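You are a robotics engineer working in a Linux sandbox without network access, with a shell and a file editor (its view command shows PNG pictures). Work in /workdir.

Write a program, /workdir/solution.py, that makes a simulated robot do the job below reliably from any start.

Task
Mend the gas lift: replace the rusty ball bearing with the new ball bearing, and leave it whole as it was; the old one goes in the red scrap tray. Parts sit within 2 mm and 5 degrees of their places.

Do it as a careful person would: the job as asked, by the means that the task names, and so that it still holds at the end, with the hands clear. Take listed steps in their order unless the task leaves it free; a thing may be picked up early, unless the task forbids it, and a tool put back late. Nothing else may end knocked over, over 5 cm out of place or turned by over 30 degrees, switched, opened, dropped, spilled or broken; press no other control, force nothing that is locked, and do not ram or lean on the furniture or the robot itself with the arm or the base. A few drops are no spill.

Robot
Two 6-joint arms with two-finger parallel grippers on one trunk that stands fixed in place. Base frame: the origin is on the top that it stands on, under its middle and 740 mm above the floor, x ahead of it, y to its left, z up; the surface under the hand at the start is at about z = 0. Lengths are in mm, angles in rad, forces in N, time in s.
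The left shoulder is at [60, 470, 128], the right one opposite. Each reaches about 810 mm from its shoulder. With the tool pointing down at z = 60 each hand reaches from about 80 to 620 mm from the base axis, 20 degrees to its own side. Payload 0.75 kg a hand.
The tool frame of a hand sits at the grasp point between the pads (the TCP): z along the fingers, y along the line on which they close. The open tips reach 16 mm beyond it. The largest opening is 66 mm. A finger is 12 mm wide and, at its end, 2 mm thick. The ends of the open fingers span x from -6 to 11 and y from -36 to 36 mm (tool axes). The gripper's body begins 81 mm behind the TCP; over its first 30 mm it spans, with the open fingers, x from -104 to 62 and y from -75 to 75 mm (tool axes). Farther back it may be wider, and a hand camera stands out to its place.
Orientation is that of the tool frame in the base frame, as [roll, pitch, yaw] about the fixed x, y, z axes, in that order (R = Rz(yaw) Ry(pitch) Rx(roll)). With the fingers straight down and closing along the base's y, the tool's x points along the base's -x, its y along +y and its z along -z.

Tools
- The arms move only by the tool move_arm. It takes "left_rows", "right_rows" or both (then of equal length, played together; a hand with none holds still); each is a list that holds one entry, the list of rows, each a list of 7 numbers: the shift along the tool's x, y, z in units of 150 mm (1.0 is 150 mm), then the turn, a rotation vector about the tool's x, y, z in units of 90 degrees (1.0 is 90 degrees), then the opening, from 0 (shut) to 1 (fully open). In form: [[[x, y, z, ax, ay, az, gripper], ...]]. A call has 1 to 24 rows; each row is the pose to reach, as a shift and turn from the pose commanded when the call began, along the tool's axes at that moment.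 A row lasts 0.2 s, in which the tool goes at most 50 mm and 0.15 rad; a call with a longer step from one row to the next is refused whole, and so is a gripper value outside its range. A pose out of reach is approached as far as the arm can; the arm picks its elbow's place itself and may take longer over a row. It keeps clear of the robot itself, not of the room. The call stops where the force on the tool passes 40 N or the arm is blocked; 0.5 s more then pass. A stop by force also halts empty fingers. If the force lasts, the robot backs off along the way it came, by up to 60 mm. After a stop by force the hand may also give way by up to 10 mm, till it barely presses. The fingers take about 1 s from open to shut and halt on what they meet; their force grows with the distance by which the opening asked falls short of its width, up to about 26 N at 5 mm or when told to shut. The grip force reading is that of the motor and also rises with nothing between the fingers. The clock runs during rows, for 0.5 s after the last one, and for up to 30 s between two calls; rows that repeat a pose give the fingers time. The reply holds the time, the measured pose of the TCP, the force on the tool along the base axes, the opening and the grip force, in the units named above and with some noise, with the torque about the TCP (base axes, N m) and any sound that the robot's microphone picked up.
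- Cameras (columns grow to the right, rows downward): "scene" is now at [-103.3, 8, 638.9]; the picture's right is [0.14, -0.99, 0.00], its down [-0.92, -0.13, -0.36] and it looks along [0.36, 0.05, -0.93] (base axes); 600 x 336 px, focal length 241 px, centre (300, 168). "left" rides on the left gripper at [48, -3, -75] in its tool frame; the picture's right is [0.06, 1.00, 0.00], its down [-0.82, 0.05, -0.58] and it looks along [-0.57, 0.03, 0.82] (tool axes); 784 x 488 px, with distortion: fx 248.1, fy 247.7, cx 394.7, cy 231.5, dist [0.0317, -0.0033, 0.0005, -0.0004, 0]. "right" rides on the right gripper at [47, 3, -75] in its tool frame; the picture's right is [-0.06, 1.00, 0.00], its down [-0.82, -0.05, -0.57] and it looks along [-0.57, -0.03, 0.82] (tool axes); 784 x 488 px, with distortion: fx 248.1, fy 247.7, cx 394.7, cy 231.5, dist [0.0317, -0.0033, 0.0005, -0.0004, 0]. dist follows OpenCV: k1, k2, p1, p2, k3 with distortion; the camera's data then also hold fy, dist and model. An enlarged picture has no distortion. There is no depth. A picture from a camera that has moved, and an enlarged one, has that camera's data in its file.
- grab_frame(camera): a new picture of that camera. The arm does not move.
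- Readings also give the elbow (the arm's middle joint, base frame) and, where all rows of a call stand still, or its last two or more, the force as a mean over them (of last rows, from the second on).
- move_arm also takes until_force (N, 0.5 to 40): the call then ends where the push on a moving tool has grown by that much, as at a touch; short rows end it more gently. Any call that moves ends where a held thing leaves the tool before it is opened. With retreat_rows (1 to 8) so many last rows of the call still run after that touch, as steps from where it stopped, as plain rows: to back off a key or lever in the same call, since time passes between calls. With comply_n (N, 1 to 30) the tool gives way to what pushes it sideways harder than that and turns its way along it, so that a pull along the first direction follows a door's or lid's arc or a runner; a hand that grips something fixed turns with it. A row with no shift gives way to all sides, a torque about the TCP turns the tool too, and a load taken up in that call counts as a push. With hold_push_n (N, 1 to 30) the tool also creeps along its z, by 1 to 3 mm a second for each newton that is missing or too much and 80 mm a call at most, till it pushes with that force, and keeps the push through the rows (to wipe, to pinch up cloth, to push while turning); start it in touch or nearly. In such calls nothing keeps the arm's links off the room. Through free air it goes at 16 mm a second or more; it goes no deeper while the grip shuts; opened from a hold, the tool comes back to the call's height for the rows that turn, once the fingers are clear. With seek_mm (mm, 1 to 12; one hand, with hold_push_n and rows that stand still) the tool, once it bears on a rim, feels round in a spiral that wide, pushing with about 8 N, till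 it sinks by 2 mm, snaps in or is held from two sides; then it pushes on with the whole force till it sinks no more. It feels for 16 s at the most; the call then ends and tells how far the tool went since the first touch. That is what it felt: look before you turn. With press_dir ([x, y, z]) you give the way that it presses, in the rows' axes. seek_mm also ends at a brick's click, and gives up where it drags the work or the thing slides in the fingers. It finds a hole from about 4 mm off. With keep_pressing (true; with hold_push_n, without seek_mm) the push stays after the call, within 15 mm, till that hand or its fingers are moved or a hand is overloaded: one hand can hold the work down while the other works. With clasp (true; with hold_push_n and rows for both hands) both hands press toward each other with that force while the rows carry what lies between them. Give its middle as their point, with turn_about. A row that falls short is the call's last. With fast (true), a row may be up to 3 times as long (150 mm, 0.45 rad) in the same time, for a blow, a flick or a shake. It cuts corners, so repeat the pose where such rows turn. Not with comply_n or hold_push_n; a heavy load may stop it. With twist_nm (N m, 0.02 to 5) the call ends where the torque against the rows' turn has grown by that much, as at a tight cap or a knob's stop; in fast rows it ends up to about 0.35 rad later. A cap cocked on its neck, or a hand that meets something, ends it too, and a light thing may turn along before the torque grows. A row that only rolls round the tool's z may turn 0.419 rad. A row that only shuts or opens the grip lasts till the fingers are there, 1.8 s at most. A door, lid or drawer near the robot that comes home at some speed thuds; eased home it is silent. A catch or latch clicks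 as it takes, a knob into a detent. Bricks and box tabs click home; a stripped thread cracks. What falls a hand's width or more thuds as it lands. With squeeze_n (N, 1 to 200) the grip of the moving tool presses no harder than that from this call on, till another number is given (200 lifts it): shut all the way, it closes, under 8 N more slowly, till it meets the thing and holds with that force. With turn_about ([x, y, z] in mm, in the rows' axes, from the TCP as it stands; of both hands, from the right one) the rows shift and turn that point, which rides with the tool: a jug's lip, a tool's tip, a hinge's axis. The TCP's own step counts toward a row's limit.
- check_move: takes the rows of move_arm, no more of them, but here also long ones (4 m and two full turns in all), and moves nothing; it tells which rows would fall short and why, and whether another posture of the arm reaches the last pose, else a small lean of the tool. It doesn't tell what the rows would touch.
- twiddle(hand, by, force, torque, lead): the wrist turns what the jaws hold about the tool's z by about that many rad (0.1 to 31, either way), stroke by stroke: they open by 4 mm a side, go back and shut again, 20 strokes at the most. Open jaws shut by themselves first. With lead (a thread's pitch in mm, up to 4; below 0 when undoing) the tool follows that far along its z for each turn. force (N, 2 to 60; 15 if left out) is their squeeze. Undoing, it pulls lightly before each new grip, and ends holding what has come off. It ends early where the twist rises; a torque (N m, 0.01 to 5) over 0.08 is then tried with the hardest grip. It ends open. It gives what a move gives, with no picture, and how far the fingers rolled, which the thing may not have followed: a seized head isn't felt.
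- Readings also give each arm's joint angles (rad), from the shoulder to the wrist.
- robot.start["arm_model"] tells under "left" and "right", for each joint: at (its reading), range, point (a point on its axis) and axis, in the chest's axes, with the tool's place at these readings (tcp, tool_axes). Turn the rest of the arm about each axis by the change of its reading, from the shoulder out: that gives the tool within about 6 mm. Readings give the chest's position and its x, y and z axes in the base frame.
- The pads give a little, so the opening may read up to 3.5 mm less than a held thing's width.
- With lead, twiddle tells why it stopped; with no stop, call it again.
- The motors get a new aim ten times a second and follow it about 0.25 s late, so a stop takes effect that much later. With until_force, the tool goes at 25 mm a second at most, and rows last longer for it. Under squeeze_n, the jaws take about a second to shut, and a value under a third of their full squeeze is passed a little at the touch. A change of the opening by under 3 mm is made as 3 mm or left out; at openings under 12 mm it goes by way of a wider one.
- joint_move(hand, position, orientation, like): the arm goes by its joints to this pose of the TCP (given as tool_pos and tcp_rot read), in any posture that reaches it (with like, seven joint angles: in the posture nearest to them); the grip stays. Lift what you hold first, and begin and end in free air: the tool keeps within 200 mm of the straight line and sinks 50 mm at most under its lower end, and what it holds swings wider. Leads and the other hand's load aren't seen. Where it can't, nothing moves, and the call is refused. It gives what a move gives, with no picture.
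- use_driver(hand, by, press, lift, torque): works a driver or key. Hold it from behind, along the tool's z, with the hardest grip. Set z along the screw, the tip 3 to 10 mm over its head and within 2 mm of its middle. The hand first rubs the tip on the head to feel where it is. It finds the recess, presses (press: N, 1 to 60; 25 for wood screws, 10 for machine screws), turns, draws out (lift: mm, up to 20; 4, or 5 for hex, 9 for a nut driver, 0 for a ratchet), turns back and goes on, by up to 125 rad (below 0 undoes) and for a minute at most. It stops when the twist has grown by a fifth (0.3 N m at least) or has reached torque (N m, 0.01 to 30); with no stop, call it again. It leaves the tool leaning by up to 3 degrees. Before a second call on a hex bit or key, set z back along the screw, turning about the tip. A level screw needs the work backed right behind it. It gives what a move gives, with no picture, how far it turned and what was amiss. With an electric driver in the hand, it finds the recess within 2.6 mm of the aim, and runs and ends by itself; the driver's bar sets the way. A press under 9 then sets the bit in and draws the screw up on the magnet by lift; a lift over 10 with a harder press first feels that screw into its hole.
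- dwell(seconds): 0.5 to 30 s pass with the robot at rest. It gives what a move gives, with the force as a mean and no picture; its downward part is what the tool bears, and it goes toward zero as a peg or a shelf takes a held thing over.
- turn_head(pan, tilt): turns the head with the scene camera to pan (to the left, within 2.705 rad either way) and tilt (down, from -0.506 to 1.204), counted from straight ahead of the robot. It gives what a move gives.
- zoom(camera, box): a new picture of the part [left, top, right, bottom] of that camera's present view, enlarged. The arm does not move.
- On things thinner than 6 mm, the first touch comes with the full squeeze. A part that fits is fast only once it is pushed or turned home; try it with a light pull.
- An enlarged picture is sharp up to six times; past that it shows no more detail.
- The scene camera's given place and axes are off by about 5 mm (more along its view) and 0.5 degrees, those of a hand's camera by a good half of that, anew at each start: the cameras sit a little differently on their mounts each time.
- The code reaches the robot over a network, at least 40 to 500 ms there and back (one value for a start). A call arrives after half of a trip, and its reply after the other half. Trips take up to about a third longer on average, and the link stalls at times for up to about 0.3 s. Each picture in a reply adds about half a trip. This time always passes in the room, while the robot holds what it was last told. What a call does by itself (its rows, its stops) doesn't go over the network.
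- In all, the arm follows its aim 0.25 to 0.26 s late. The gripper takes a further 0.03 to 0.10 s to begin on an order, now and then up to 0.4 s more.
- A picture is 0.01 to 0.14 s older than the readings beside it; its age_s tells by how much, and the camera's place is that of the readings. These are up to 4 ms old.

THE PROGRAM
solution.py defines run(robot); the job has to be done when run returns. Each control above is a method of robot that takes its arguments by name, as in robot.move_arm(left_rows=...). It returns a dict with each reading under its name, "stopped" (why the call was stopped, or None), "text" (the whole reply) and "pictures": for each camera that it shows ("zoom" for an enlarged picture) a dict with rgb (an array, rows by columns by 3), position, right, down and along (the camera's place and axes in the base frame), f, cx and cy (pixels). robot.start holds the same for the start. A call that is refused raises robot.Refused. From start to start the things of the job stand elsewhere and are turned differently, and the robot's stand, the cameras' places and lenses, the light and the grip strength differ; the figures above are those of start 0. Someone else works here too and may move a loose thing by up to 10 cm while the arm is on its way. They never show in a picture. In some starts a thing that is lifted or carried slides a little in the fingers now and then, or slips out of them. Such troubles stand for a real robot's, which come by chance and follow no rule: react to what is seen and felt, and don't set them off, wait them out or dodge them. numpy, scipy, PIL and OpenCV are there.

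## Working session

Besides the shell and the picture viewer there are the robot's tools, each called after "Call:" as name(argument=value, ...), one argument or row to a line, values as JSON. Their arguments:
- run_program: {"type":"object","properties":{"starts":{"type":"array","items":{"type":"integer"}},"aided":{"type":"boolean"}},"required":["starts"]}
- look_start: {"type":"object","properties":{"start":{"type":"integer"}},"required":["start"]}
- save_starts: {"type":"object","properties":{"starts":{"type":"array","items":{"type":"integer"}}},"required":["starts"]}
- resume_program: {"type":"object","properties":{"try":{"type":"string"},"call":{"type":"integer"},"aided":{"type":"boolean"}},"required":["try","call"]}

Start 0 reads:
t: 0.0
left_tool_pos: [300.0, 470.2, 323.8]
left_tcp_rot: [3.14, -0.018, 3.136]
left_force: [-0.5, 0.1, -0.2]
left_moment: [0.0, -0.02, -0.03]
left_opening: 66.1
left_grasp_force: 0.0
left_joint angles: [0.002, -0.333, 0.0, 1.59, -0.002, 1.902, -0.007]
left_elbow: [17.9, 470.1, 430.8]
right_tool_pos: [328.4, -429.1, 315.6]
right_tcp_rot: [-3.136, -0.015, -3.14]
right_force: [0.2, 0.6, -0.5]
right_moment: [0.02, 0.04, -0.03]
right_opening: 66.1
right_grasp_force: 0.0
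right_joint angles: [0.152, -0.241, 0.0, 1.536, -0.002, 1.864, 0.15]
right_elbow: [46.2, -472.1, 434.0]
chest position: [-0.1, 0.1, 128.1]
chest axes: [[1.0, 0.0004, 0.0], [-0.0004, 1.0, 0.0], [0.0, 0.0, 1.0]]
head pan, tilt: [0.14, 1.201]
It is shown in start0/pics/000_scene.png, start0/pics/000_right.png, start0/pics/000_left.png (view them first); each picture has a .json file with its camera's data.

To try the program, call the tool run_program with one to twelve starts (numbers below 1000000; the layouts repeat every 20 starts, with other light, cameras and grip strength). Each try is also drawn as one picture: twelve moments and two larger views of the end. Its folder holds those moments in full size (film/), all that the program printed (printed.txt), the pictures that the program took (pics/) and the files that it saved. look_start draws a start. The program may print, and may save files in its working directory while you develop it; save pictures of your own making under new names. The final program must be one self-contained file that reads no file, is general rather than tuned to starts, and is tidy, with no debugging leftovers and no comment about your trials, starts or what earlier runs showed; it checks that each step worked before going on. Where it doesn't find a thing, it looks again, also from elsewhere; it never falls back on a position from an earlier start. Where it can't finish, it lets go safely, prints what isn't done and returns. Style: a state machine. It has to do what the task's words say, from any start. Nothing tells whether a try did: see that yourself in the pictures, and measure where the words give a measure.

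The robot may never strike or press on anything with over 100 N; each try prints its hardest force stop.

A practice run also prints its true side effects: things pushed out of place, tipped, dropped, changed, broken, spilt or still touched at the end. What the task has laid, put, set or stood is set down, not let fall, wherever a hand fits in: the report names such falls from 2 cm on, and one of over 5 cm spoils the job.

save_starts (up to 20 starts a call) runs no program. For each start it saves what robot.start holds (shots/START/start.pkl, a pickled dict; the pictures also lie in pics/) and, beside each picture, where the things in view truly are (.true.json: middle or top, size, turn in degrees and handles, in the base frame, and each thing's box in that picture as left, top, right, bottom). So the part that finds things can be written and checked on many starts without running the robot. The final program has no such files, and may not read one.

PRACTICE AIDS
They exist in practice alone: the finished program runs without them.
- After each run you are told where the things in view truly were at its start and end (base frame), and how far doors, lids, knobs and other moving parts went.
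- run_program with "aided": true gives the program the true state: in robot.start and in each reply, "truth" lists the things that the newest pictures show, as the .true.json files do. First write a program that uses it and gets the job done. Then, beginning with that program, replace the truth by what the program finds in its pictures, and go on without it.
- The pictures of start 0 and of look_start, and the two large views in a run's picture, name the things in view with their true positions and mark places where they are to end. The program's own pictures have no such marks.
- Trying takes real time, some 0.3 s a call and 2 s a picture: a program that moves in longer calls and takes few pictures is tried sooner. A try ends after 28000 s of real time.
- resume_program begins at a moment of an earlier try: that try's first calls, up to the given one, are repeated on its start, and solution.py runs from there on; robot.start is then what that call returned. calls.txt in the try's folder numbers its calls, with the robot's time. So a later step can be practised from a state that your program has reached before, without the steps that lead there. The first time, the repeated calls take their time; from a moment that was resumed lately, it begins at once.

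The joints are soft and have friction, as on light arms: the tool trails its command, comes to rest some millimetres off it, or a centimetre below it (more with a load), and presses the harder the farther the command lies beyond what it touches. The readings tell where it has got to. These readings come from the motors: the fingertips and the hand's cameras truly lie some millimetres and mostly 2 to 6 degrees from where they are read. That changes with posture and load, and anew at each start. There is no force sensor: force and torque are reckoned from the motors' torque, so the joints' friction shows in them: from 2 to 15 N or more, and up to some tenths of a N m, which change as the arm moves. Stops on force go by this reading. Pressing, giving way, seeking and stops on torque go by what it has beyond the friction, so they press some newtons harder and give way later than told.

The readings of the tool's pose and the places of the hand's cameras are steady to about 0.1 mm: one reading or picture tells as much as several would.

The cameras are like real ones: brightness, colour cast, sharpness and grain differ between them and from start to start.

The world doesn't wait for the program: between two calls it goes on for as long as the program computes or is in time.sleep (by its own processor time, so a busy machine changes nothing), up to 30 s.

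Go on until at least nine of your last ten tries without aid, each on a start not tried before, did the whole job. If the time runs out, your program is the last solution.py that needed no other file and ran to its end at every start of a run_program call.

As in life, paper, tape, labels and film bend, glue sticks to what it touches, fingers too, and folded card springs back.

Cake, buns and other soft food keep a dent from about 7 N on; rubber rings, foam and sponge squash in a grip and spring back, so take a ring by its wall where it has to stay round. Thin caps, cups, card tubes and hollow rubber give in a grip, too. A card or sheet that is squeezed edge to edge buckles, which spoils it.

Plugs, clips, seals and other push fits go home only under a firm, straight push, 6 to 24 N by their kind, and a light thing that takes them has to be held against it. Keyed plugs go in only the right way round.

```bash
cd /workdir; ls -laR . | head -50; cat start0/pics/*.json; nproc; free -g; python3 -V
```

```text
.:
total 16
drwxr-xr-x  4 agent agent 4096 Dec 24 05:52 .
drwxr-xr-x 22 root  root  4096 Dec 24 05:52 ..
drwxr-xr-x  2 agent agent 4096 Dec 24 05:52 pics
drwxr-xr-x  3 agent agent 4096 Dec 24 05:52 start0

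./pics:
total 8
drwxr-xr-x 2 agent agent 4096 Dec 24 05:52 .
drwxr-xr-x 4 agent agent 4096 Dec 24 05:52 ..

./start0:
total 12
drwxr-xr-x 3 agent agent 4096 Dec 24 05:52 .
drwxr-xr-x 4 agent agent 4096 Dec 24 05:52 ..
drwxr-xr-x 2 agent agent 4096 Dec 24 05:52 pics

./start0/pics:
total 1008
drwxr-xr-x 2 agent agent   4096 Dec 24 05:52 .
drwxr-xr-x 3 agent agent   4096 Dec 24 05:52 ..
-rw-r--r-- 1 agent agent    274 Jan  1  1970 000_left.json
-rw-r--r-- 1 agent agent 381319 Jan  1  1970 000_left.png
-rw-r--r-- 1 agent agent    277 Jan  1  1970 000_right.json
-rw-r--r-- 1 agent agent 387180 Jan  1  1970 000_right.png
-rw-r--r-- 1 agent agent    193 Jan  1  1970 000_scene.json
-rw-r--r-- 1 agent agent 236246 Jan  1  1970 000_scene.png
{"position": [253.2, 468.2, 400.8], "right": [-0.0542, 0.9985, 0.0041], "down": [0.8269, 0.0426, 0.5608], "along": [0.5598, 0.0337, -0.8279], "f": 248.1, "cx": 394.7, "cy": 231.5, "fy": 247.7, "dist": [0.0317, -0.0033, 0.0005, -0.0004, 0], "model": "radial", "age_s": 0.024}{"position": [282.5, -425.8, 391.5], "right": [0.0576, 0.9983, -0.0047], "down": [0.8261, -0.0449, 0.5617], "along": [0.5605, -0.0363, -0.8273], "f": 248.1, "cx": 394.7, "cy": 231.5, "fy": 247.7, "dist": [0.0317, -0.0033, 0.0005, -0.0004, 0], "model": "radial", "age_s": 0.044}{"position": [-103.3, 8.0, 638.9], "right": [0.1397, -0.9902, 0.0], "down": [-0.9229, -0.1302, -0.3624], "along": [0.3588, 0.0506, -0.932], "f": 241.3, "cx": 300.0, "cy": 168.0, "age_s": 0.039}2
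               total        used        free      shared  buff/cache   available
Mem:               3           0           3           0           0           3
Swap:              0           0           0
Python 3.13.15
```

View /workdir/start0/pics/000_scene.png

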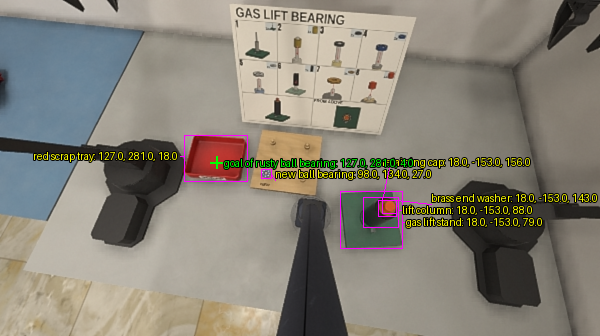

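View /workdir/start0/pics/000_right.png

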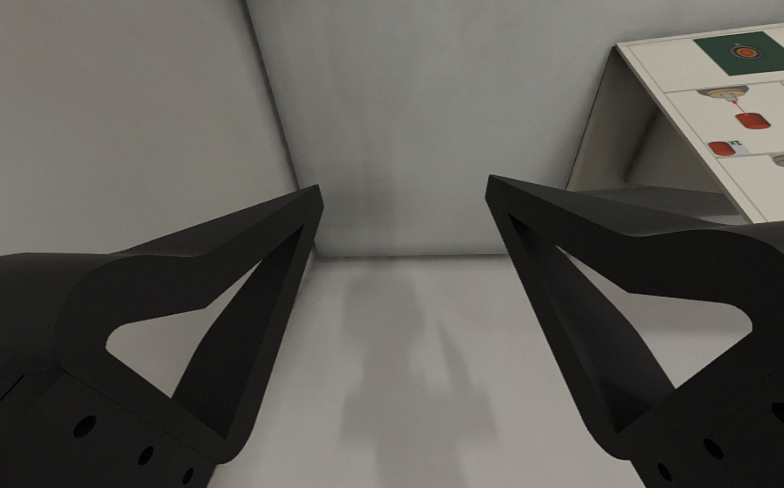

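View /workdir/start0/pics/000_left.png

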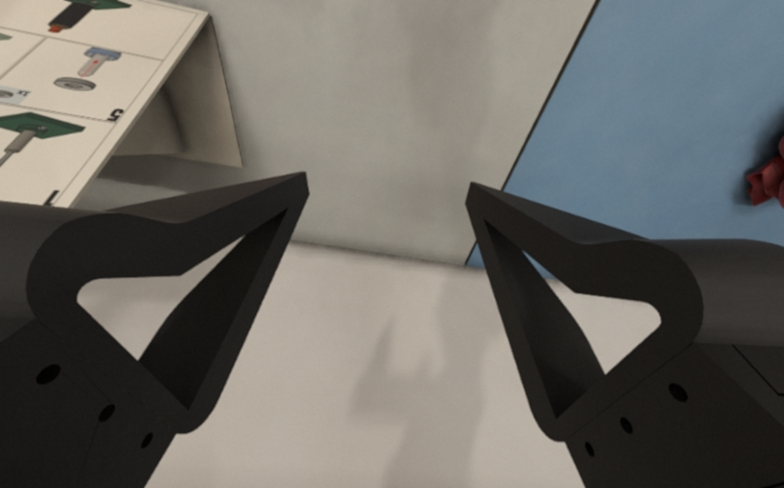

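Call:
save_starts(
  starts=[0,1,2,3,4,5,6,7,8,9,10,11,12,13,14,15,16,17,18,19],
)

```text
shots/0: start.pkl, pics/000_scene.true.json, pics/000_right.true.json, pics/000_left.true.json
shots/1: start.pkl, pics/000_scene.true.json, pics/000_right.true.json, pics/000_left.true.json
shots/2: start.pkl, pics/000_scene.true.json, pics/000_right.true.json, pics/000_left.true.json
shots/3: start.pkl, pics/000_scene.true.json, pics/000_right.true.json, pics/000_left.true.json
shots/4: start.pkl, pics/000_scene.true.json, pics/000_right.true.json, pics/000_left.true.json
shots/5: start.pkl, pics/000_scene.true.json, pics/000_right.true.json, pics/000_left.true.json
shots/6: start.pkl, pics/000_scene.true.json, pics/000_right.true.json, pics/000_left.true.json
shots/7: start.pkl, pics/000_scene.true.json, pics/000_right.true.json, pics/000_left.true.json
shots/8: start.pkl, pics/000_scene.true.json, pics/000_right.true.json, pics/000_left.true.json
shots/9: start.pkl, pics/000_scene.true.json, pics/000_right.true.json, pics/000_left.true.json
shots/10: start.pkl, pics/000_scene.true.json, pics/000_right.true.json, pics/000_left.true.json
shots/11: start.pkl, pics/000_scene.true.json, pics/000_right.true.json, pics/000_left.true.json
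shots/12: start.pkl, pics/000_scene.true.json, pics/000_right.true.json, pics/000_left.true.json
shots/13: start.pkl, pics/000_scene.true.json, pics/000_right.true.json, pics/000_left.true.json
shots/14: start.pkl, pics/000_scene.true.json, pics/000_right.true.json, pics/000_left.true.json
shots/15: start.pkl, pics/000_scene.true.json, pics/000_right.true.json, pics/000_left.true.json
shots/16: start.pkl, pics/000_scene.true.json, pics/000_right.true.json, pics/000_left.true.json
shots/17: start.pkl, pics/000_scene.true.json, pics/000_right.true.json, pics/000_left.true.json
shots/18: start.pkl, pics/000_scene.true.json, pics/000_right.true.json, pics/000_left.true.json
shots/19: start.pkl, pics/000_scene.true.json, pics/000_right.true.json, pics/000_left.true.json
```

Call:
look_start(
  start=1,
)

```text
t: 0.0
left_tool_pos: [300.2, 469.8, 323.8]
left_tcp_rot: [3.14, -0.018, 3.138]
left_force: [0.9, 1.0, -0.2]
left_moment: [-0.01, 0.0, -0.03]
left_opening: 66.0
left_grasp_force: 0.1
left_joint angles: [0.002, -0.332, 0.0, 1.59, -0.002, 1.902, -0.003]
left_elbow: [17.9, 470.0, 431.0]
right_tool_pos: [295.5, -193.2, 314.6]
right_tcp_rot: [-3.128, -0.012, -3.136]
right_force: [-0.5, -0.2, -0.3]
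right_moment: [-0.01, 0.04, 0.01]
right_opening: 66.0
right_grasp_force: 0.0
right_joint angles: [0.864, 0.073, 0.0, 1.189, 0.002, 1.899, 0.859]
right_elbow: [113.1, -408.0, 423.0]
chest position: [0.0, -0.1, 127.9]
chest axes: [[1.0, 0.0004, 0.0], [-0.0004, 1.0, 0.0], [0.0, 0.0, 1.0]]
head pan, tilt: [-0.274, 0.972]
pictures: runs/002_start1/pics/000_scene.png, runs/002_start1/pics/000_right.png, runs/002_start1/pics/000_left.png
```

```bash
cd /workdir; cat shots/0/pics/000_scene.true.json; echo; cat shots/1/pics/000_scene.true.json; echo; python3 -c "
import pickle
s=pickle.load(open('shots/0/start.pkl','rb'))
for k,v in s.items():
    if k=='pictures':
        for c,p in v.items(): print(c,{a:(b.shape if a=='rgb' else b) for a,b in p.items()})
    else: print(k,repr(v))
"; ls runs runs/*; pip list 2>/dev/null
```

```text
{"time_s": 0.0, "things": [{"name": "gas lift stand", "centre": [18.0, -153.0, 79.0], "size": [140.0, 140.0, 158.0], "yaw": -79.0, "tilt": 0, "foot_top_z": [0.0, 158.0], "box": [340, 191, 402, 248]}, {"name": "new ball bearing", "centre": [98.0, 134.0, 27.0], "size": [24.0, 24.0, 9.0], "yaw": -90.0, "tilt": 0, "foot_top_z": [22.0, 31.0], "box": [261, 169, 271, 178]}, {"name": "lift column", "centre": [18.0, -153.0, 88.0], "size": [48.0, 48.0, 105.0], "yaw": -79.0, "tilt": 0, "foot_top_z": [35.0, 141.0], "box": [363, 197, 398, 227]}, {"name": "brass end washer", "centre": [18.0, -153.0, 143.0], "size": [33.0, 33.0, 5.0], "yaw": -79.0, "tilt": 0, "foot_top_z": [141.0, 146.0], "box": [378, 200, 396, 216]}, {"name": "retaining cap", "centre": [18.0, -153.0, 156.0], "size": [21.0, 21.0, 18.0], "yaw": -79.0, "tilt": 0, "foot_top_z": [147.0, 165.0], "box": [382, 200, 396, 213]}, {"name": "scrap tray", "top": [127.0, 281.0, 4.0], "size": [144.0, 114.0], "yaw":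 -87.0}, {"name": "red scrap tray", "centre": [127.0, 281.0, 18.0], "size": [150.0, 120.0, 35.0], "yaw": -87.0, "tilt": 0, "foot_top_z": [0.0, 35.0], "box": [184, 135, 247, 181]}]}
{"time_s": 0.0, "things": [{"name": "gas lift stand", "centre": [204.0, -151.0, 79.0], "size": [140.0, 140.0, 158.0], "yaw": -124.0, "tilt": 0, "foot_top_z": [0.0, 158.0], "box": [289, 174, 344, 226]}, {"name": "new ball bearing", "centre": [204.0, 125.0, 27.0], "size": [24.0, 24.0, 9.0], "yaw": -89.0, "tilt": 0, "foot_top_z": [22.0, 31.0], "box": [223, 214, 232, 223]}, {"name": "lift column", "centre": [204.0, -151.0, 88.0], "size": [48.0, 48.0, 105.0], "yaw": -124.0, "tilt": 0, "foot_top_z": [35.0, 141.0], "box": [309, 170, 329, 202]}, {"name": "brass end washer", "centre": [204.0, -151.0, 143.0], "size": [33.0, 33.0, 5.0], "yaw": -124.0, "tilt": 0, "foot_top_z": [141.0, 146.0], "box": [314, 171, 326, 182]}, {"name": "retaining cap", "centre": [204.0, -151.0, 156.0], "size": [21.0, 21.0, 18.0], "yaw": -124.0, "tilt": 0, "foot_top_z": [147.0, 165.0], "box": [316, 168, 325, 178]}, {"name": "scrap tray", "top": [236.0, 268.0, 4.0], "size": [144.0, 114.0], "yaw": -87.0}, {"name": "gas lift leaflet", "centre": [473.0, 53.0, 133.0], "size": [420.0, 193.0, 265.0], "yaw": -94.0, "tilt": 0, "foot_top_z": [0.0, 265.0], "box": [145, 69, 303, 180]}, {"name": "red scrap tray", "centre": [236.0, 268.0, 18.0], "size": [150.0, 120.0, 35.0], "yaw": -87.0, "tilt": 0, "foot_top_z": [0.0, 35.0], "box": [147, 196, 207, 250]}, {"name": "bearing board", "centre": [255.0, 76.0, 14.0], "size": [180.0, 180.0, 28.0], "yaw": -89.0, "tilt": 0, "foot_top_z": [0.0, 28.0], "box": [212, 172, 277, 238]}]}
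stopped None
text 't: 0.0\nleft_tool_pos: [300.0, 470.2, 323.8]\nleft_tcp_rot: [3.14, -0.018, 3.136]\nleft_force: [-0.5, 0.1, -0.2]\nleft_moment: [0.0, -0.02, -0.03]\nleft_opening: 66.1\nleft_grasp_force: 0.0\nleft_joint angles: [0.002, -0.333, 0.0, 1.59, -0.002, 1.902, -0.007]\nleft_elbow: [17.9, 470.1, 430.8]\nright_tool_pos: [328.4, -429.1, 315.6]\nright_tcp_rot: [-3.136, -0.015, -3.14]\nright_force: [0.2, 0.6, -0.5]\nright_moment: [0.02, 0.04, -0.03]\nright_opening: 66.1\nright_grasp_force: 0.0\nright_joint angles: [0.152, -0.241, 0.0, 1.536, -0.002, 1.864, 0.15]\nright_elbow: [46.2, -472.1, 434.0]\nchest position: [-0.1, 0.1, 128.1]\nchest axes: [[1.0, 0.0004, 0.0], [-0.0004, 1.0, 0.0], [0.0, 0.0, 1.0]]\nhead pan, tilt: [0.14, 1.201]'
t 0.0
left_tool_pos [300.0, 470.2, 323.8]
left_tcp_rot [3.14, -0.018, 3.136]
left_force [-0.5, 0.1, -0.2]
left_moment [0.0, -0.02, -0.03]
left_opening 66.1
left_grasp_force 0.0
left_joint angles [0.002, -0.333, 0.0, 1.59, -0.002, 1.902, -0.007]
left_elbow [17.9, 470.1, 430.8]
right_tool_pos [328.4, -429.1, 315.6]
right_tcp_rot [-3.136, -0.015, -3.14]
right_force [0.2, 0.6, -0.5]
right_moment [0.02, 0.04, -0.03]
right_opening 66.1
right_grasp_force 0.0
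right_joint angles [0.152, -0.241, 0.0, 1.536, -0.002, 1.864, 0.15]
right_elbow [46.2, -472.1, 434.0]
chest position [-0.1, 0.1, 128.1]
chest axes [[1.0, 0.0004, 0.0], [-0.0004, 1.0, 0.0], [0.0, 0.0, 1.0]]
head pan, tilt [0.14, 1.201]
scene {'position': array([-103.3,    8. ,  638.9]), 'right': array([ 0.1397, -0.9902,  0.    ]), 'down': array([-0.9229, -0.1302, -0.3624]), 'along': array([ 0.3588,  0.0506, -0.932 ]), 'f': 241.3, 'cx': 300.0, 'cy': 168.0, 'age_s': 0.039, 'rgb': (336, 600, 3)}
right {'position': array([ 282.5, -425.8,  391.5]), 'right': array([ 0.0576,  0.9983, -0.0047]), 'down': array([ 0.8261, -0.0449,  0.5617]), 'along': array([ 0.5605, -0.0363, -0.8273]), 'f': 248.1, 'cx': 394.7, 'cy': 231.5, 'fy': 247.7, 'dist': array([ 0.0317, -0.0033,  0.0005, -0.0004,  0.    ]), 'model': 'radial', 'age_s': 0.044, 'rgb': (488, 784, 3)}
left {'position': array([253.2, 468.2, 400.8]), 'right': array([-0.0542,  0.9985,  0.0041]), 'down': array([0.8269, 0.0426, 0.5608]), 'along': array([ 0.5598,  0.0337, -0.8279]), 'f': 248.1, 'cx': 394.7, 'cy': 231.5, 'fy': 247.7, 'dist': array([ 0.0317, -0.0033,  0.0005, -0.0004,  0.    ]), 'model': 'radial', 'age_s': 0.024, 'rgb': (488, 784, 3)}
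arm_model {'left': {'at': [0.0014, -0.33283, 0.0, 1.59052, -0.00227, 1.90206, -0.00611], 'range': [[-3.05433, 3.05433], [-1.81514, 1.22173], [0.0, 0.0], [0.03491, 3.10669], [-3.05433, 3.05433], [-1.8326, 2.19911], [-3.05433, 3.05433]], 'point': [[60.0, 470.0, -48.0], [60.0, 470.0, 0.0], [60.0, 470.0, 0.0], [18.3, 470.1, 303.0], [208.6, 469.8, 364.6], [303.7, 469.7, 395.4], [301.8, 469.9, 290.7]], 'axis': [[0.0, 0.0, -1.0], [0.0014, 1.0, 0.0], [0.0, 0.0, 0.0], [0.0014, 1.0, 0.0], [-0.9514, 0.0014, -0.308], [0.0007, 1.0, 0.0021], [0.0181, -0.0021, 0.9998]], 'slides': [False, False, False, False, False, False, False], 'tcp': [300.2, 470.1, 195.7], 'tool_axes': [[-0.9998, 0.006, 0.0173], [0.0061, 1.0, 0.002], [-0.0173, 0.0021, -0.9998]]}, 'right': {'at': [0.15254, -0.24155, 0.0, 1.53624, -0.00209, 1.86454, 0.14957], 'range': [[-3.05433, 3.05433], [-1.81514, 1.22173], [0.0, 0.0], [0.03491, 3.10669], [-3.05433, 3.05433], [-1.8326, 2.19911], [-3.05433, 3.05433]], 'point': [[60.0, -470.0, -48.0], [60.0, -470.0, 0.0], [60.0, -470.0, 0.0], [46.2, -472.1, 305.6], [236.4, -442.9, 360.1], [331.5, -428.3, 387.3], [329.7, -428.8, 282.6]], 'axis': [[0.0, 0.0, 1.0], [-0.1519, 0.9884, 0.0], [0.0, 0.0, 0.0], [-0.1519, 0.9884, 0.0], [0.951, 0.1462, 0.2726], [-0.1514, 0.9885, -0.0021], [-0.0171, -0.0047, -0.9998]], 'slides': [False, False, False, False, False, False, False], 'tcp': [328.2, -429.2, 187.6], 'tool_axes': [[-0.9999, -0.0015, 0.0163], [-0.0015, 1.0, -0.0047], [-0.0163, -0.0047, -0.9999]]}}
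runs:
002_start1

runs/002_start1:
pics
```

View /workdir/runs/002_start1/pics/000_scene.png

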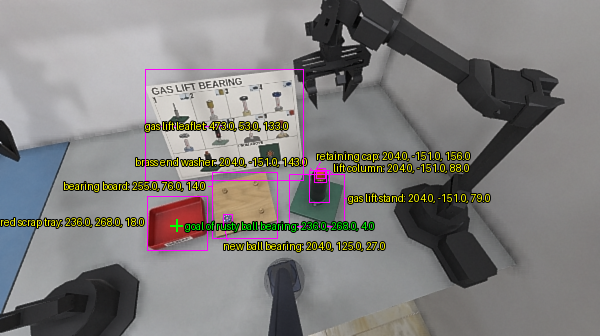

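```bash
cd /workdir; python3 -c "
import json,pickle
for s in range(20):
    d=json.load(open(f'shots/{s}/pics/000_scene.true.json'))
    st=pickle.load(open(f'shots/{s}/start.pkl','rb'))
    print(s, st['left_tool_pos'], st['right_tool_pos'], st['head pan, tilt'], st['chest position'], st['pictures']['scene']['position'], st['pictures']['scene']['f'])
    for t in d['things']:
        if t['name']=='scrap tray': continue
        print('    ',t['name'],t.get('centre'),t['size'],t['yaw'],t.get('foot_top_z'))
"
python3 -c "
from PIL import Image
ims=[Image.open(f'/workdir/shots/{s}/pics/000_scene.png') for s in range(20)]
W=Image.new('RGB',(600*3,336*4))
for i in range(12): W.paste(ims[i],(600*(i%3),336*(i//3)))
W.save('/workdir/m1.png')
W=Image.new('RGB',(600*3,336*3))
for i in range(8): W.paste(ims[12+i],(600*(i%3),336*(i//3)))
W.save('/workdir/m2.png')
"
cat > solution.py <<'E'
from PIL import Image
def run(robot):
    r=robot.zoom(camera='scene',box=[225,0,420,140])
    print(r['text'])
    r=robot.zoom(camera='scene',box=[230,20,330,100])
    r=robot.zoom(camera='scene',box=[315,25,415,105])
    r=robot.zoom(camera='scene',box=[235,75,335,135])
    r=robot.zoom(camera='scene',box=[310,75,410,135])
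    r=robot.zoom(camera='scene',box=[240,120,340,200])
    r=robot.zoom(camera='scene',box=[325,180,425,255])
    r=robot.zoom(camera='scene',box=[165,125,265,190])
    print({k:v for k,v in r['pictures']['zoom'].items() if k!='rgb'}, r['pictures']['zoom']['rgb'].shape)
E
```

```text
0 [300.0, 470.2, 323.8] [328.4, -429.1, 315.6] [0.14, 1.201] [-0.1, 0.1, 128.1] [-103.3    8.   638.9] 241.3
     gas lift stand [18.0, -153.0, 79.0] [140.0, 140.0, 158.0] -79.0 [0.0, 158.0]
     new ball bearing [98.0, 134.0, 27.0] [24.0, 24.0, 9.0] -90.0 [22.0, 31.0]
     lift column [18.0, -153.0, 88.0] [48.0, 48.0, 105.0] -79.0 [35.0, 141.0]
     brass end washer [18.0, -153.0, 143.0] [33.0, 33.0, 5.0] -79.0 [141.0, 146.0]
     retaining cap [18.0, -153.0, 156.0] [21.0, 21.0, 18.0] -79.0 [147.0, 165.0]
     red scrap tray [127.0, 281.0, 18.0] [150.0, 120.0, 35.0] -87.0 [0.0, 35.0]
1 [300.2, 469.8, 323.8] [295.5, -193.2, 314.6] [-0.274, 0.972] [0.0, -0.1, 127.9] [-89.4 -19.9 653.8] 225.8
     gas lift stand [204.0, -151.0, 79.0] [140.0, 140.0, 158.0] -124.0 [0.0, 158.0]
     new ball bearing [204.0, 125.0, 27.0] [24.0, 24.0, 9.0] -89.0 [22.0, 31.0]
     lift column [204.0, -151.0, 88.0] [48.0, 48.0, 105.0] -124.0 [35.0, 141.0]
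     brass end washer [204.0, -151.0, 143.0] [33.0, 33.0, 5.0] -124.0 [141.0, 146.0]
     retaining cap [204.0, -151.0, 156.0] [21.0, 21.0, 18.0] -124.0 [147.0, 165.0]
     gas lift leaflet [473.0, 53.0, 133.0] [420.0, 193.0, 265.0] -94.0 [0.0, 265.0]
     red scrap tray [236.0, 268.0, 18.0] [150.0, 120.0, 35.0] -87.0 [0.0, 35.0]
     bearing board [255.0, 76.0, 14.0] [180.0, 180.0, 28.0] -89.0 [0.0, 28.0]
2 [300.5, 471.1, 324.0] [288.4, -303.3, 315.0] [-0.262, 1.201] [0.1, 0.2, 128.0] [-104.7  -14.8  638.9] 250.9
     gas lift stand [104.0, -193.0, 79.0] [140.0, 140.0, 158.0] -129.0 [0.0, 158.0]
     new ball bearing [152.0, 75.0, 27.0] [24.0, 24.0, 9.0] -92.0 [22.0, 31.0]
     lift column [104.0, -193.0, 88.0] [48.0, 48.0, 105.0] -129.0 [35.0, 141.0]
     brass end washer [104.0, -193.0, 143.0] [33.0, 33.0, 5.0] -129.0 [141.0, 146.0]
     retaining cap [104.0, -193.0, 156.0] [21.0, 21.0, 18.0] -129.0 [147.0, 165.0]
     gas lift leaflet [415.0, -28.0, 133.0] [420.0, 193.0, 265.0] -88.0 [0.0, 265.0]
     red scrap tray [180.0, 228.0, 18.0] [150.0, 120.0, 35.0] -96.0 [0.0, 35.0]
3 [299.9, 470.1, 323.6] [307.5, -459.6, 315.9] [-0.033, 1.201] [0.0, 0.2, 127.9] [-102.8   -1.9  638.9] 204.4
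     gas lift stand [108.0, -266.0, 79.0] [140.0, 140.0, 158.0] -79.0 [0.0, 158.0]
     new ball bearing [155.0, 64.0, 27.0] [24.0, 24.0, 9.0] -90.0 [22.0, 31.0]
     lift column [108.0, -266.0, 88.0] [48.0, 48.0, 105.0] -79.0 [35.0, 141.0]
     brass end washer [108.0, -266.0, 143.0] [33.0, 33.0, 5.0] -79.0 [141.0, 146.0]
     retaining cap [108.0, -266.0, 156.0] [21.0, 21.0, 18.0] -79.0 [147.0, 165.0]
     red scrap tray [159.0, 233.0, 18.0] [150.0, 120.0, 35.0] -75.0 [0.0, 35.0]
4 [300.6, 469.3, 357.6] [269.7, -320.1, 362.6] [-0.169, 1.042] [-0.2, -0.3, 128.1] [-92.2 -11.7 648.8] 275.2
     gas lift stand [267.0, -285.0, 79.0] [140.0, 140.0, 158.0] -111.0 [0.0, 158.0]
     new ball bearing [191.0, 12.0, 27.0] [24.0, 24.0, 9.0] -83.0 [22.0, 31.0]
     lift column [267.0, -285.0, 88.0] [48.0, 48.0, 105.0] -111.0 [35.0, 141.0]
     brass end washer [267.0, -285.0, 143.0] [33.0, 33.0, 5.0] -111.0 [141.0, 146.0]
     retaining cap [267.0, -285.0, 156.0] [21.0, 21.0, 18.0] -111.0 [147.0, 165.0]
     gas lift leaflet [470.0, -72.0, 133.0] [420.0, 193.0, 265.0] -90.0 [0.0, 265.0]
5 [299.9, 471.7, 323.6] [268.0, -403.4, 316.3] [-0.024, 1.201] [-0.1, 0.0, 127.9] [-102.8   -1.4  638.9] 251.5
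     gas lift stand [162.0, -215.0, 79.0] [140.0, 140.0, 158.0] -91.0 [0.0, 158.0]
     new ball bearing [148.0, 26.0, 27.0] [24.0, 24.0, 9.0] -90.0 [22.0, 31.0]
     lift column [162.0, -215.0, 88.0] [48.0, 48.0, 105.0] -91.0 [35.0, 141.0]
     brass end washer [162.0, -215.0, 143.0] [33.0, 33.0, 5.0] -91.0 [141.0, 146.0]
     retaining cap [162.0, -215.0, 156.0] [21.0, 21.0, 18.0] -91.0 [147.0, 165.0]
     red scrap tray [109.0, 229.0, 18.0] [150.0, 120.0, 35.0] -63.0 [0.0, 35.0]
6 [299.9, 470.0, 323.7] [347.6, -401.5, 315.6] [-0.347, 1.148] [-0.2, 0.0, 128.0] [-102.5  -20.8  642. ] 210.4
     gas lift stand [155.0, -330.0, 79.0] [140.0, 140.0, 158.0] -89.0 [0.0, 158.0]
     new ball bearing [189.0, -17.0, 27.0] [24.0, 24.0, 9.0] -81.0 [22.0, 31.0]
     lift column [155.0, -330.0, 88.0] [48.0, 48.0, 105.0] -89.0 [35.0, 141.0]
     brass end washer [155.0, -330.0, 143.0] [33.0, 33.0, 5.0] -89.0 [141.0, 146.0]
     retaining cap [155.0, -330.0, 156.0] [21.0, 21.0, 18.0] -89.0 [147.0, 165.0]
     gas lift leaflet [477.0, -90.0, 133.0] [420.0, 193.0, 265.0] -88.0 [0.0, 265.0]
     red scrap tray [237.0, 181.0, 18.0] [150.0, 120.0, 35.0] -74.0 [0.0, 35.0]
7 [299.9, 470.8, 324.0] [330.3, -399.2, 315.3] [-0.264, 1.201] [-0.1, -0.1, 127.9] [-104.7  -14.9  638.9] 216.4
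     gas lift stand [73.0, -264.0, 79.0] [140.0, 140.0, 158.0] -102.0 [0.0, 158.0]
     new ball bearing [109.0, 67.0, 27.0] [24.0, 24.0, 9.0] -94.0 [22.0, 31.0]
     lift column [73.0, -264.0, 88.0] [48.0, 48.0, 105.0] -102.0 [35.0, 141.0]
     brass end washer [73.0, -264.0, 143.0] [33.0, 33.0, 5.0] -102.0 [141.0, 146.0]
     retaining cap [73.0, -264.0, 156.0] [21.0, 21.0, 18.0] -102.0 [147.0, 165.0]
     red scrap tray [136.0, 223.0, 18.0] [150.0, 120.0, 35.0] -89.0 [0.0, 35.0]
8 [300.1, 470.8, 324.1] [324.5, -421.8, 315.7] [-0.333, 1.194] [0.0, -0.1, 128.0] [-105.5  -18.9  639.2] 212.6
     gas lift stand [151.0, -248.0, 79.0] [140.0, 140.0, 158.0] -68.0 [0.0, 158.0]
     new ball bearing [100.0, 15.0, 27.0] [24.0, 24.0, 9.0] -90.0 [22.0, 31.0]
     lift column [151.0, -248.0, 88.0] [48.0, 48.0, 105.0] -68.0 [35.0, 141.0]
     brass end washer [151.0, -248.0, 143.0] [33.0, 33.0, 5.0] -68.0 [141.0, 146.0]
     retaining cap [151.0, -248.0, 156.0] [21.0, 21.0, 18.0] -68.0 [147.0, 165.0]
9 [300.4, 469.8, 324.1] [309.7, -281.6, 314.9] [-0.244, 1.077] [0.1, 0.1, 128.1] [-95.6 -16.1 646.4] 263.4
     gas lift stand [180.0, -162.0, 79.0] [140.0, 140.0, 158.0] -118.0 [0.0, 158.0]
     new ball bearing [206.0, 124.0, 27.0] [24.0, 24.0, 9.0] -91.0 [22.0, 31.0]
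     lift column [180.0, -162.0, 88.0] [48.0, 48.0, 105.0] -118.0 [35.0, 141.0]
     brass end washer [180.0, -162.0, 143.0] [33.0, 33.0, 5.0] -118.0 [141.0, 146.0]
     retaining cap [180.0, -162.0, 156.0] [21.0, 21.0, 18.0] -118.0 [147.0, 165.0]
     red scrap tray [247.0, 266.0, 18.0] [150.0, 120.0, 35.0] -84.0 [0.0, 35.0]
     gas lift leaflet [471.0, 32.0, 133.0] [420.0, 193.0, 265.0] -89.0 [0.0, 265.0]
10 [300.3, 469.5, 324.4] [307.2, -395.1, 315.6] [-0.173, 1.061] [0.1, -0.1, 128.2] [-93.6 -11.6 647.5] 232.9
     gas lift stand [124.0, -214.0, 79.0] [140.0, 140.0, 158.0] -54.0 [0.0, 158.0]
     new ball bearing [143.0, 125.0, 27.0] [24.0, 24.0, 9.0] -88.0 [22.0, 31.0]
     lift column [124.0, -214.0, 88.0] [48.0, 48.0, 105.0] -54.0 [35.0, 141.0]
     brass end washer [124.0, -214.0, 143.0] [33.0, 33.0, 5.0] -54.0 [141.0, 146.0]
     retaining cap [124.0, -214.0, 156.0] [21.0, 21.0, 18.0] -54.0 [147.0, 165.0]
     red scrap tray [167.0, 276.0, 18.0] [150.0, 120.0, 35.0] -93.0 [0.0, 35.0]
11 [300.1, 471.5, 323.9] [254.2, -368.6, 316.1] [0.024, 0.993] [0.0, 0.2, 128.0] [-88.    1.7 652.3] 215.2
     gas lift stand [211.0, -219.0, 79.0] [140.0, 140.0, 158.0] -93.0 [0.0, 158.0]
     new ball bearing [145.0, 36.0, 27.0] [24.0, 24.0, 9.0] -86.0 [22.0, 31.0]
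     lift column [211.0, -219.0, 88.0] [48.0, 48.0, 105.0] -93.0 [35.0, 141.0]
     brass end washer [211.0, -219.0, 143.0] [33.0, 33.0, 5.0] -93.0 [141.0, 146.0]
     retaining cap [211.0, -219.0, 156.0] [21.0, 21.0, 18.0] -93.0 [147.0, 165.0]
     red scrap tray [194.0, 233.0, 18.0] [150.0, 120.0, 35.0] -73.0 [0.0, 35.0]
12 [300.5, 471.3, 324.0] [265.4, -356.9, 316.2] [0.007, 1.201] [0.0, 0.0, 127.9] [-1.028e+02  5.000e-01  6.389e+02] 207.3
     gas lift stand [169.0, -305.0, 79.0] [140.0, 140.0, 158.0] -159.0 [0.0, 158.0]
     new ball bearing [147.0, 16.0, 27.0] [24.0, 24.0, 9.0] -89.0 [22.0, 31.0]
     lift column [169.0, -305.0, 88.0] [48.0, 48.0, 105.0] -159.0 [35.0, 141.0]
     brass end washer [169.0, -305.0, 143.0] [33.0, 33.0, 5.0] -159.0 [141.0, 146.0]
     retaining cap [169.0, -305.0, 156.0] [21.0, 21.0, 18.0] -159.0 [147.0, 165.0]
     gas lift leaflet [419.0, -76.0, 133.0] [420.0, 193.0, 265.0] -94.0 [0.0, 265.0]
13 [300.2, 470.9, 324.1] [356.2, -363.3, 315.0] [0.318, 1.145] [0.1, 0.0, 128.1] [-101.6   19.2  642.2] 205.2
     gas lift stand [233.0, -194.0, 79.0] [140.0, 140.0, 158.0] -134.0 [0.0, 158.0]
     new ball bearing [200.0, 79.0, 27.0] [24.0, 24.0, 9.0] -83.0 [22.0, 31.0]
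     lift column [233.0, -194.0, 88.0] [48.0, 48.0, 105.0] -134.0 [35.0, 141.0]
     brass end washer [233.0, -194.0, 143.0] [33.0, 33.0, 5.0] -134.0 [141.0, 146.0]
     retaining cap [233.0, -194.0, 156.0] [21.0, 21.0, 18.0] -134.0 [147.0, 165.0]
     red scrap tray [181.0, 273.0, 18.0] [150.0, 120.0, 35.0] -82.0 [0.0, 35.0]
14 [299.9, 469.6, 324.1] [345.5, -436.5, 315.5] [-0.15, 1.131] [-0.1, 0.0, 127.8] [-98.2  -9.4 643. ] 266.1
     gas lift stand [210.0, -229.0, 79.0] [140.0, 140.0, 158.0] -115.0 [0.0, 158.0]
     new ball bearing [155.0, 58.0, 27.0] [24.0, 24.0, 9.0] -97.0 [22.0, 31.0]
     lift column [210.0, -229.0, 88.0] [48.0, 48.0, 105.0] -115.0 [35.0, 141.0]
     brass end washer [210.0, -229.0, 143.0] [33.0, 33.0, 5.0] -115.0 [141.0, 146.0]
     retaining cap [210.0, -229.0, 156.0] [21.0, 21.0, 18.0] -115.0 [147.0, 165.0]
     red scrap tray [108.0, 219.0, 18.0] [150.0, 120.0, 35.0] -110.0 [0.0, 35.0]
15 [300.2, 470.4, 323.7] [348.6, -455.8, 315.2] [-0.302, 1.201] [-0.0, -0.1, 127.9] [-105.4  -17.1  638.9] 211.8
     gas lift stand [216.0, -243.0, 79.0] [140.0, 140.0, 158.0] -86.0 [0.0, 158.0]
     new ball bearing [200.0, 121.0, 27.0] [24.0, 24.0, 9.0] -98.0 [22.0, 31.0]
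     lift column [216.0, -243.0, 88.0] [48.0, 48.0, 105.0] -86.0 [35.0, 141.0]
     brass end washer [216.0, -243.0, 143.0] [33.0, 33.0, 5.0] -86.0 [141.0, 146.0]
     retaining cap [216.0, -243.0, 156.0] [21.0, 21.0, 18.0] -86.0 [147.0, 165.0]
     red scrap tray [260.0, 283.0, 18.0] [150.0, 120.0, 35.0] -112.0 [0.0, 35.0]
16 [300.4, 470.3, 331.1] [272.0, -318.4, 337.3] [-0.098, 1.035] [-0.2, 0.0, 128.0] [-91.1  -6.7 649.3] 213.1
     gas lift stand [177.0, -227.0, 79.0] [140.0, 140.0, 158.0] -54.0 [0.0, 158.0]
     new ball bearing [141.0, 54.0, 27.0] [24.0, 24.0, 9.0] -78.0 [22.0, 31.0]
     lift column [177.0, -227.0, 88.0] [48.0, 48.0, 105.0] -54.0 [35.0, 141.0]
     brass end washer [177.0, -227.0, 143.0] [33.0, 33.0, 5.0] -54.0 [141.0, 146.0]
     retaining cap [177.0, -227.0, 156.0] [21.0, 21.0, 18.0] -54.0 [147.0, 165.0]
     gas lift leaflet [423.0, -17.0, 133.0] [420.0, 193.0, 265.0] -89.0 [0.0, 265.0]
     red scrap tray [138.0, 223.0, 18.0] [150.0, 120.0, 35.0] -77.0 [0.0, 35.0]
17 [300.6, 469.6, 324.2] [326.0, -453.4, 315.4] [-0.431, 0.997] [0.1, 0.1, 128.0] [-94.7 -30.  652. ] 224.6
     gas lift stand [260.0, -303.0, 79.0] [140.0, 140.0, 158.0] -108.0 [0.0, 158.0]
     new ball bearing [199.0, -40.0, 27.0] [24.0, 24.0, 9.0] -94.0 [22.0, 31.0]
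     lift column [260.0, -303.0, 88.0] [48.0, 48.0, 105.0] -108.0 [35.0, 141.0]
     brass end washer [260.0, -303.0, 143.0] [33.0, 33.0, 5.0] -108.0 [141.0, 146.0]
     retaining cap [260.0, -303.0, 156.0] [21.0, 21.0, 18.0] -108.0 [147.0, 165.0]
     gas lift leaflet [474.0, -115.0, 133.0] [420.0, 193.0, 265.0] -89.0 [0.0, 265.0]
18 [300.1, 469.6, 323.6] [266.8, -323.4, 315.6] [-0.351, 1.094] [-0.2, 0.1, 128.0] [-98.9 -22.5 645.3] 272.9
     gas lift stand [129.0, -306.0, 79.0] [140.0, 140.0, 158.0] -86.0 [0.0, 158.0]
     new ball bearing [156.0, -14.0, 27.0] [24.0, 24.0, 9.0] -100.0 [22.0, 31.0]
     lift column [129.0, -306.0, 88.0] [48.0, 48.0, 105.0] -86.0 [35.0, 141.0]
     brass end washer [129.0, -306.0, 143.0] [33.0, 33.0, 5.0] -86.0 [141.0, 146.0]
     retaining cap [129.0, -306.0, 156.0] [21.0, 21.0, 18.0] -86.0 [147.0, 165.0]
     gas lift leaflet [422.0, -78.0, 133.0] [420.0, 193.0, 265.0] -88.0 [0.0, 265.0]
     bearing board [196.0, -72.0, 14.0] [180.0, 180.0, 28.0] -100.0 [0.0, 28.0]
     red scrap tray [186.0, 183.0, 18.0] [150.0, 120.0, 35.0] -110.0 [0.0, 35.0]
19 [299.9, 469.8, 323.9] [318.9, -486.3, 315.6] [0.063, 1.187] [0.0, 0.0, 128.0] [-101.9    3.6  639.6] 252.3
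     gas lift stand [223.0, -271.0, 79.0] [140.0, 140.0, 158.0] -95.0 [0.0, 158.0]
     new ball bearing [217.0, 43.0, 27.0] [24.0, 24.0, 9.0] -102.0 [22.0, 31.0]
     lift column [223.0, -271.0, 88.0] [48.0, 48.0, 105.0] -95.0 [35.0, 141.0]
     brass end washer [223.0, -271.0, 143.0] [33.0, 33.0, 5.0] -95.0 [141.0, 146.0]
     retaining cap [223.0, -271.0, 156.0] [21.0, 21.0, 18.0] -95.0 [147.0, 165.0]
     red scrap tray [220.0, 222.0, 18.0] [150.0, 120.0, 35.0] -73.0 [0.0, 35.0]
```

Call:
run_program(
  starts=[0],
)

```text
start 0: the program ran to its end; ended at 2 s after 8 calls; force stops 0; side effects: none; picture: runs/003_start0/film.png
truly, at the start (base frame, mm): gas lift stand middle [18.0, -153.0, 79.0], turned -79.0 degrees; new ball bearing middle [98.0, 134.0, 27.0], turned -90.0 degrees; lift column middle [18.0, -153.0, 88.0], turned -79.0 degrees; brass end washer middle [18.0, -153.0, 143.0], turned -79.0 degrees; retaining cap middle [18.0, -153.0, 156.0], turned -79.0 degrees; scrap tray top [127.0, 281.0, 4.0], turned -87.0 degrees; red scrap tray middle [127.0, 281.0, 18.0], turned -87.0 degrees
truly, at the end (base frame, mm): gas lift stand middle [18.0, -153.0, 79.0], turned -79.0 degrees; new ball bearing middle [98.0, 134.0, 27.0], turned -90.0 degrees; lift column middle [18.0, -153.0, 88.0], turned -79.0 degrees; brass end washer middle [18.0, -153.0, 143.0], turned -79.0 degrees; retaining cap middle [18.0, -153.0, 156.0], turned -79.0 degrees; scrap tray top [127.0, 281.0, 4.0], turned -87.0 degrees; red scrap tray middle [127.0, 281.0, 18.0], turned -87.0 degrees
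2.40 times; it has an f, cx and cy of its own
{'position': array([-103.3,    8. ,  638.9]), 'right': array([ 0.1393, -0.9902,  0.    ]), 'down': array([-0.9229, -0.1299, -0.3624]), 'along': array([ 0.3588,  0.0505, -0.932 ]), 'f': 1247.3, 'cx': 739.4, 'cy': 222.3, 'age_s': 0.041} (336, 600, 3)
```

```bash
cd /workdir; ls -R runs/003_start0; cat runs/003_start0/calls.txt; python3 -c "
from PIL import Image
import glob
fs=sorted(glob.glob('runs/003_start0/pics/*zoom*.png'))
print(fs)
W=Image.new('RGB',(600*3,336*3))
for i,f in enumerate(fs): W.paste(Image.open(f),(600*(i%3),336*(i//3)))
W.save('m3.png')
"
```

```text
runs/003_start0:
calls.txt
film
film.png
pics
printed.txt
solution.py

runs/003_start0/film:
00_0s.png
01_0s.png
02_0s.png
03_0s.png
04_0s.png
05_0s.png
06_2s.png
07_2s.png
08_2s.png
09_2s.png
10_2s.png
11_2s.png

runs/003_start0/pics:
000_left.json
000_left.png
000_right.json
000_right.png
000_scene.json
000_scene.png
001_zoom.json
001_zoom.png
002_zoom.json
002_zoom.png
003_zoom.json
003_zoom.png
004_zoom.json
004_zoom.png
005_zoom.json
005_zoom.png
006_zoom.json
006_zoom.png
007_zoom.json
007_zoom.png
008_zoom.json
008_zoom.png
1 0.1 s zoom
2 0.3 s zoom
3 0.6 s zoom
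4 0.8 s zoom
5 1.0 s zoom
6 1.2 s zoom
7 1.4 s zoom
8 1.6 s zoom
['runs/003_start0/pics/001_zoom.png', 'runs/003_start0/pics/002_zoom.png', 'runs/003_start0/pics/003_zoom.png', 'runs/003_start0/pics/004_zoom.png', 'runs/003_start0/pics/005_zoom.png', 'runs/003_start0/pics/006_zoom.png', 'runs/003_start0/pics/007_zoom.png', 'runs/003_start0/pics/008_zoom.png']
```

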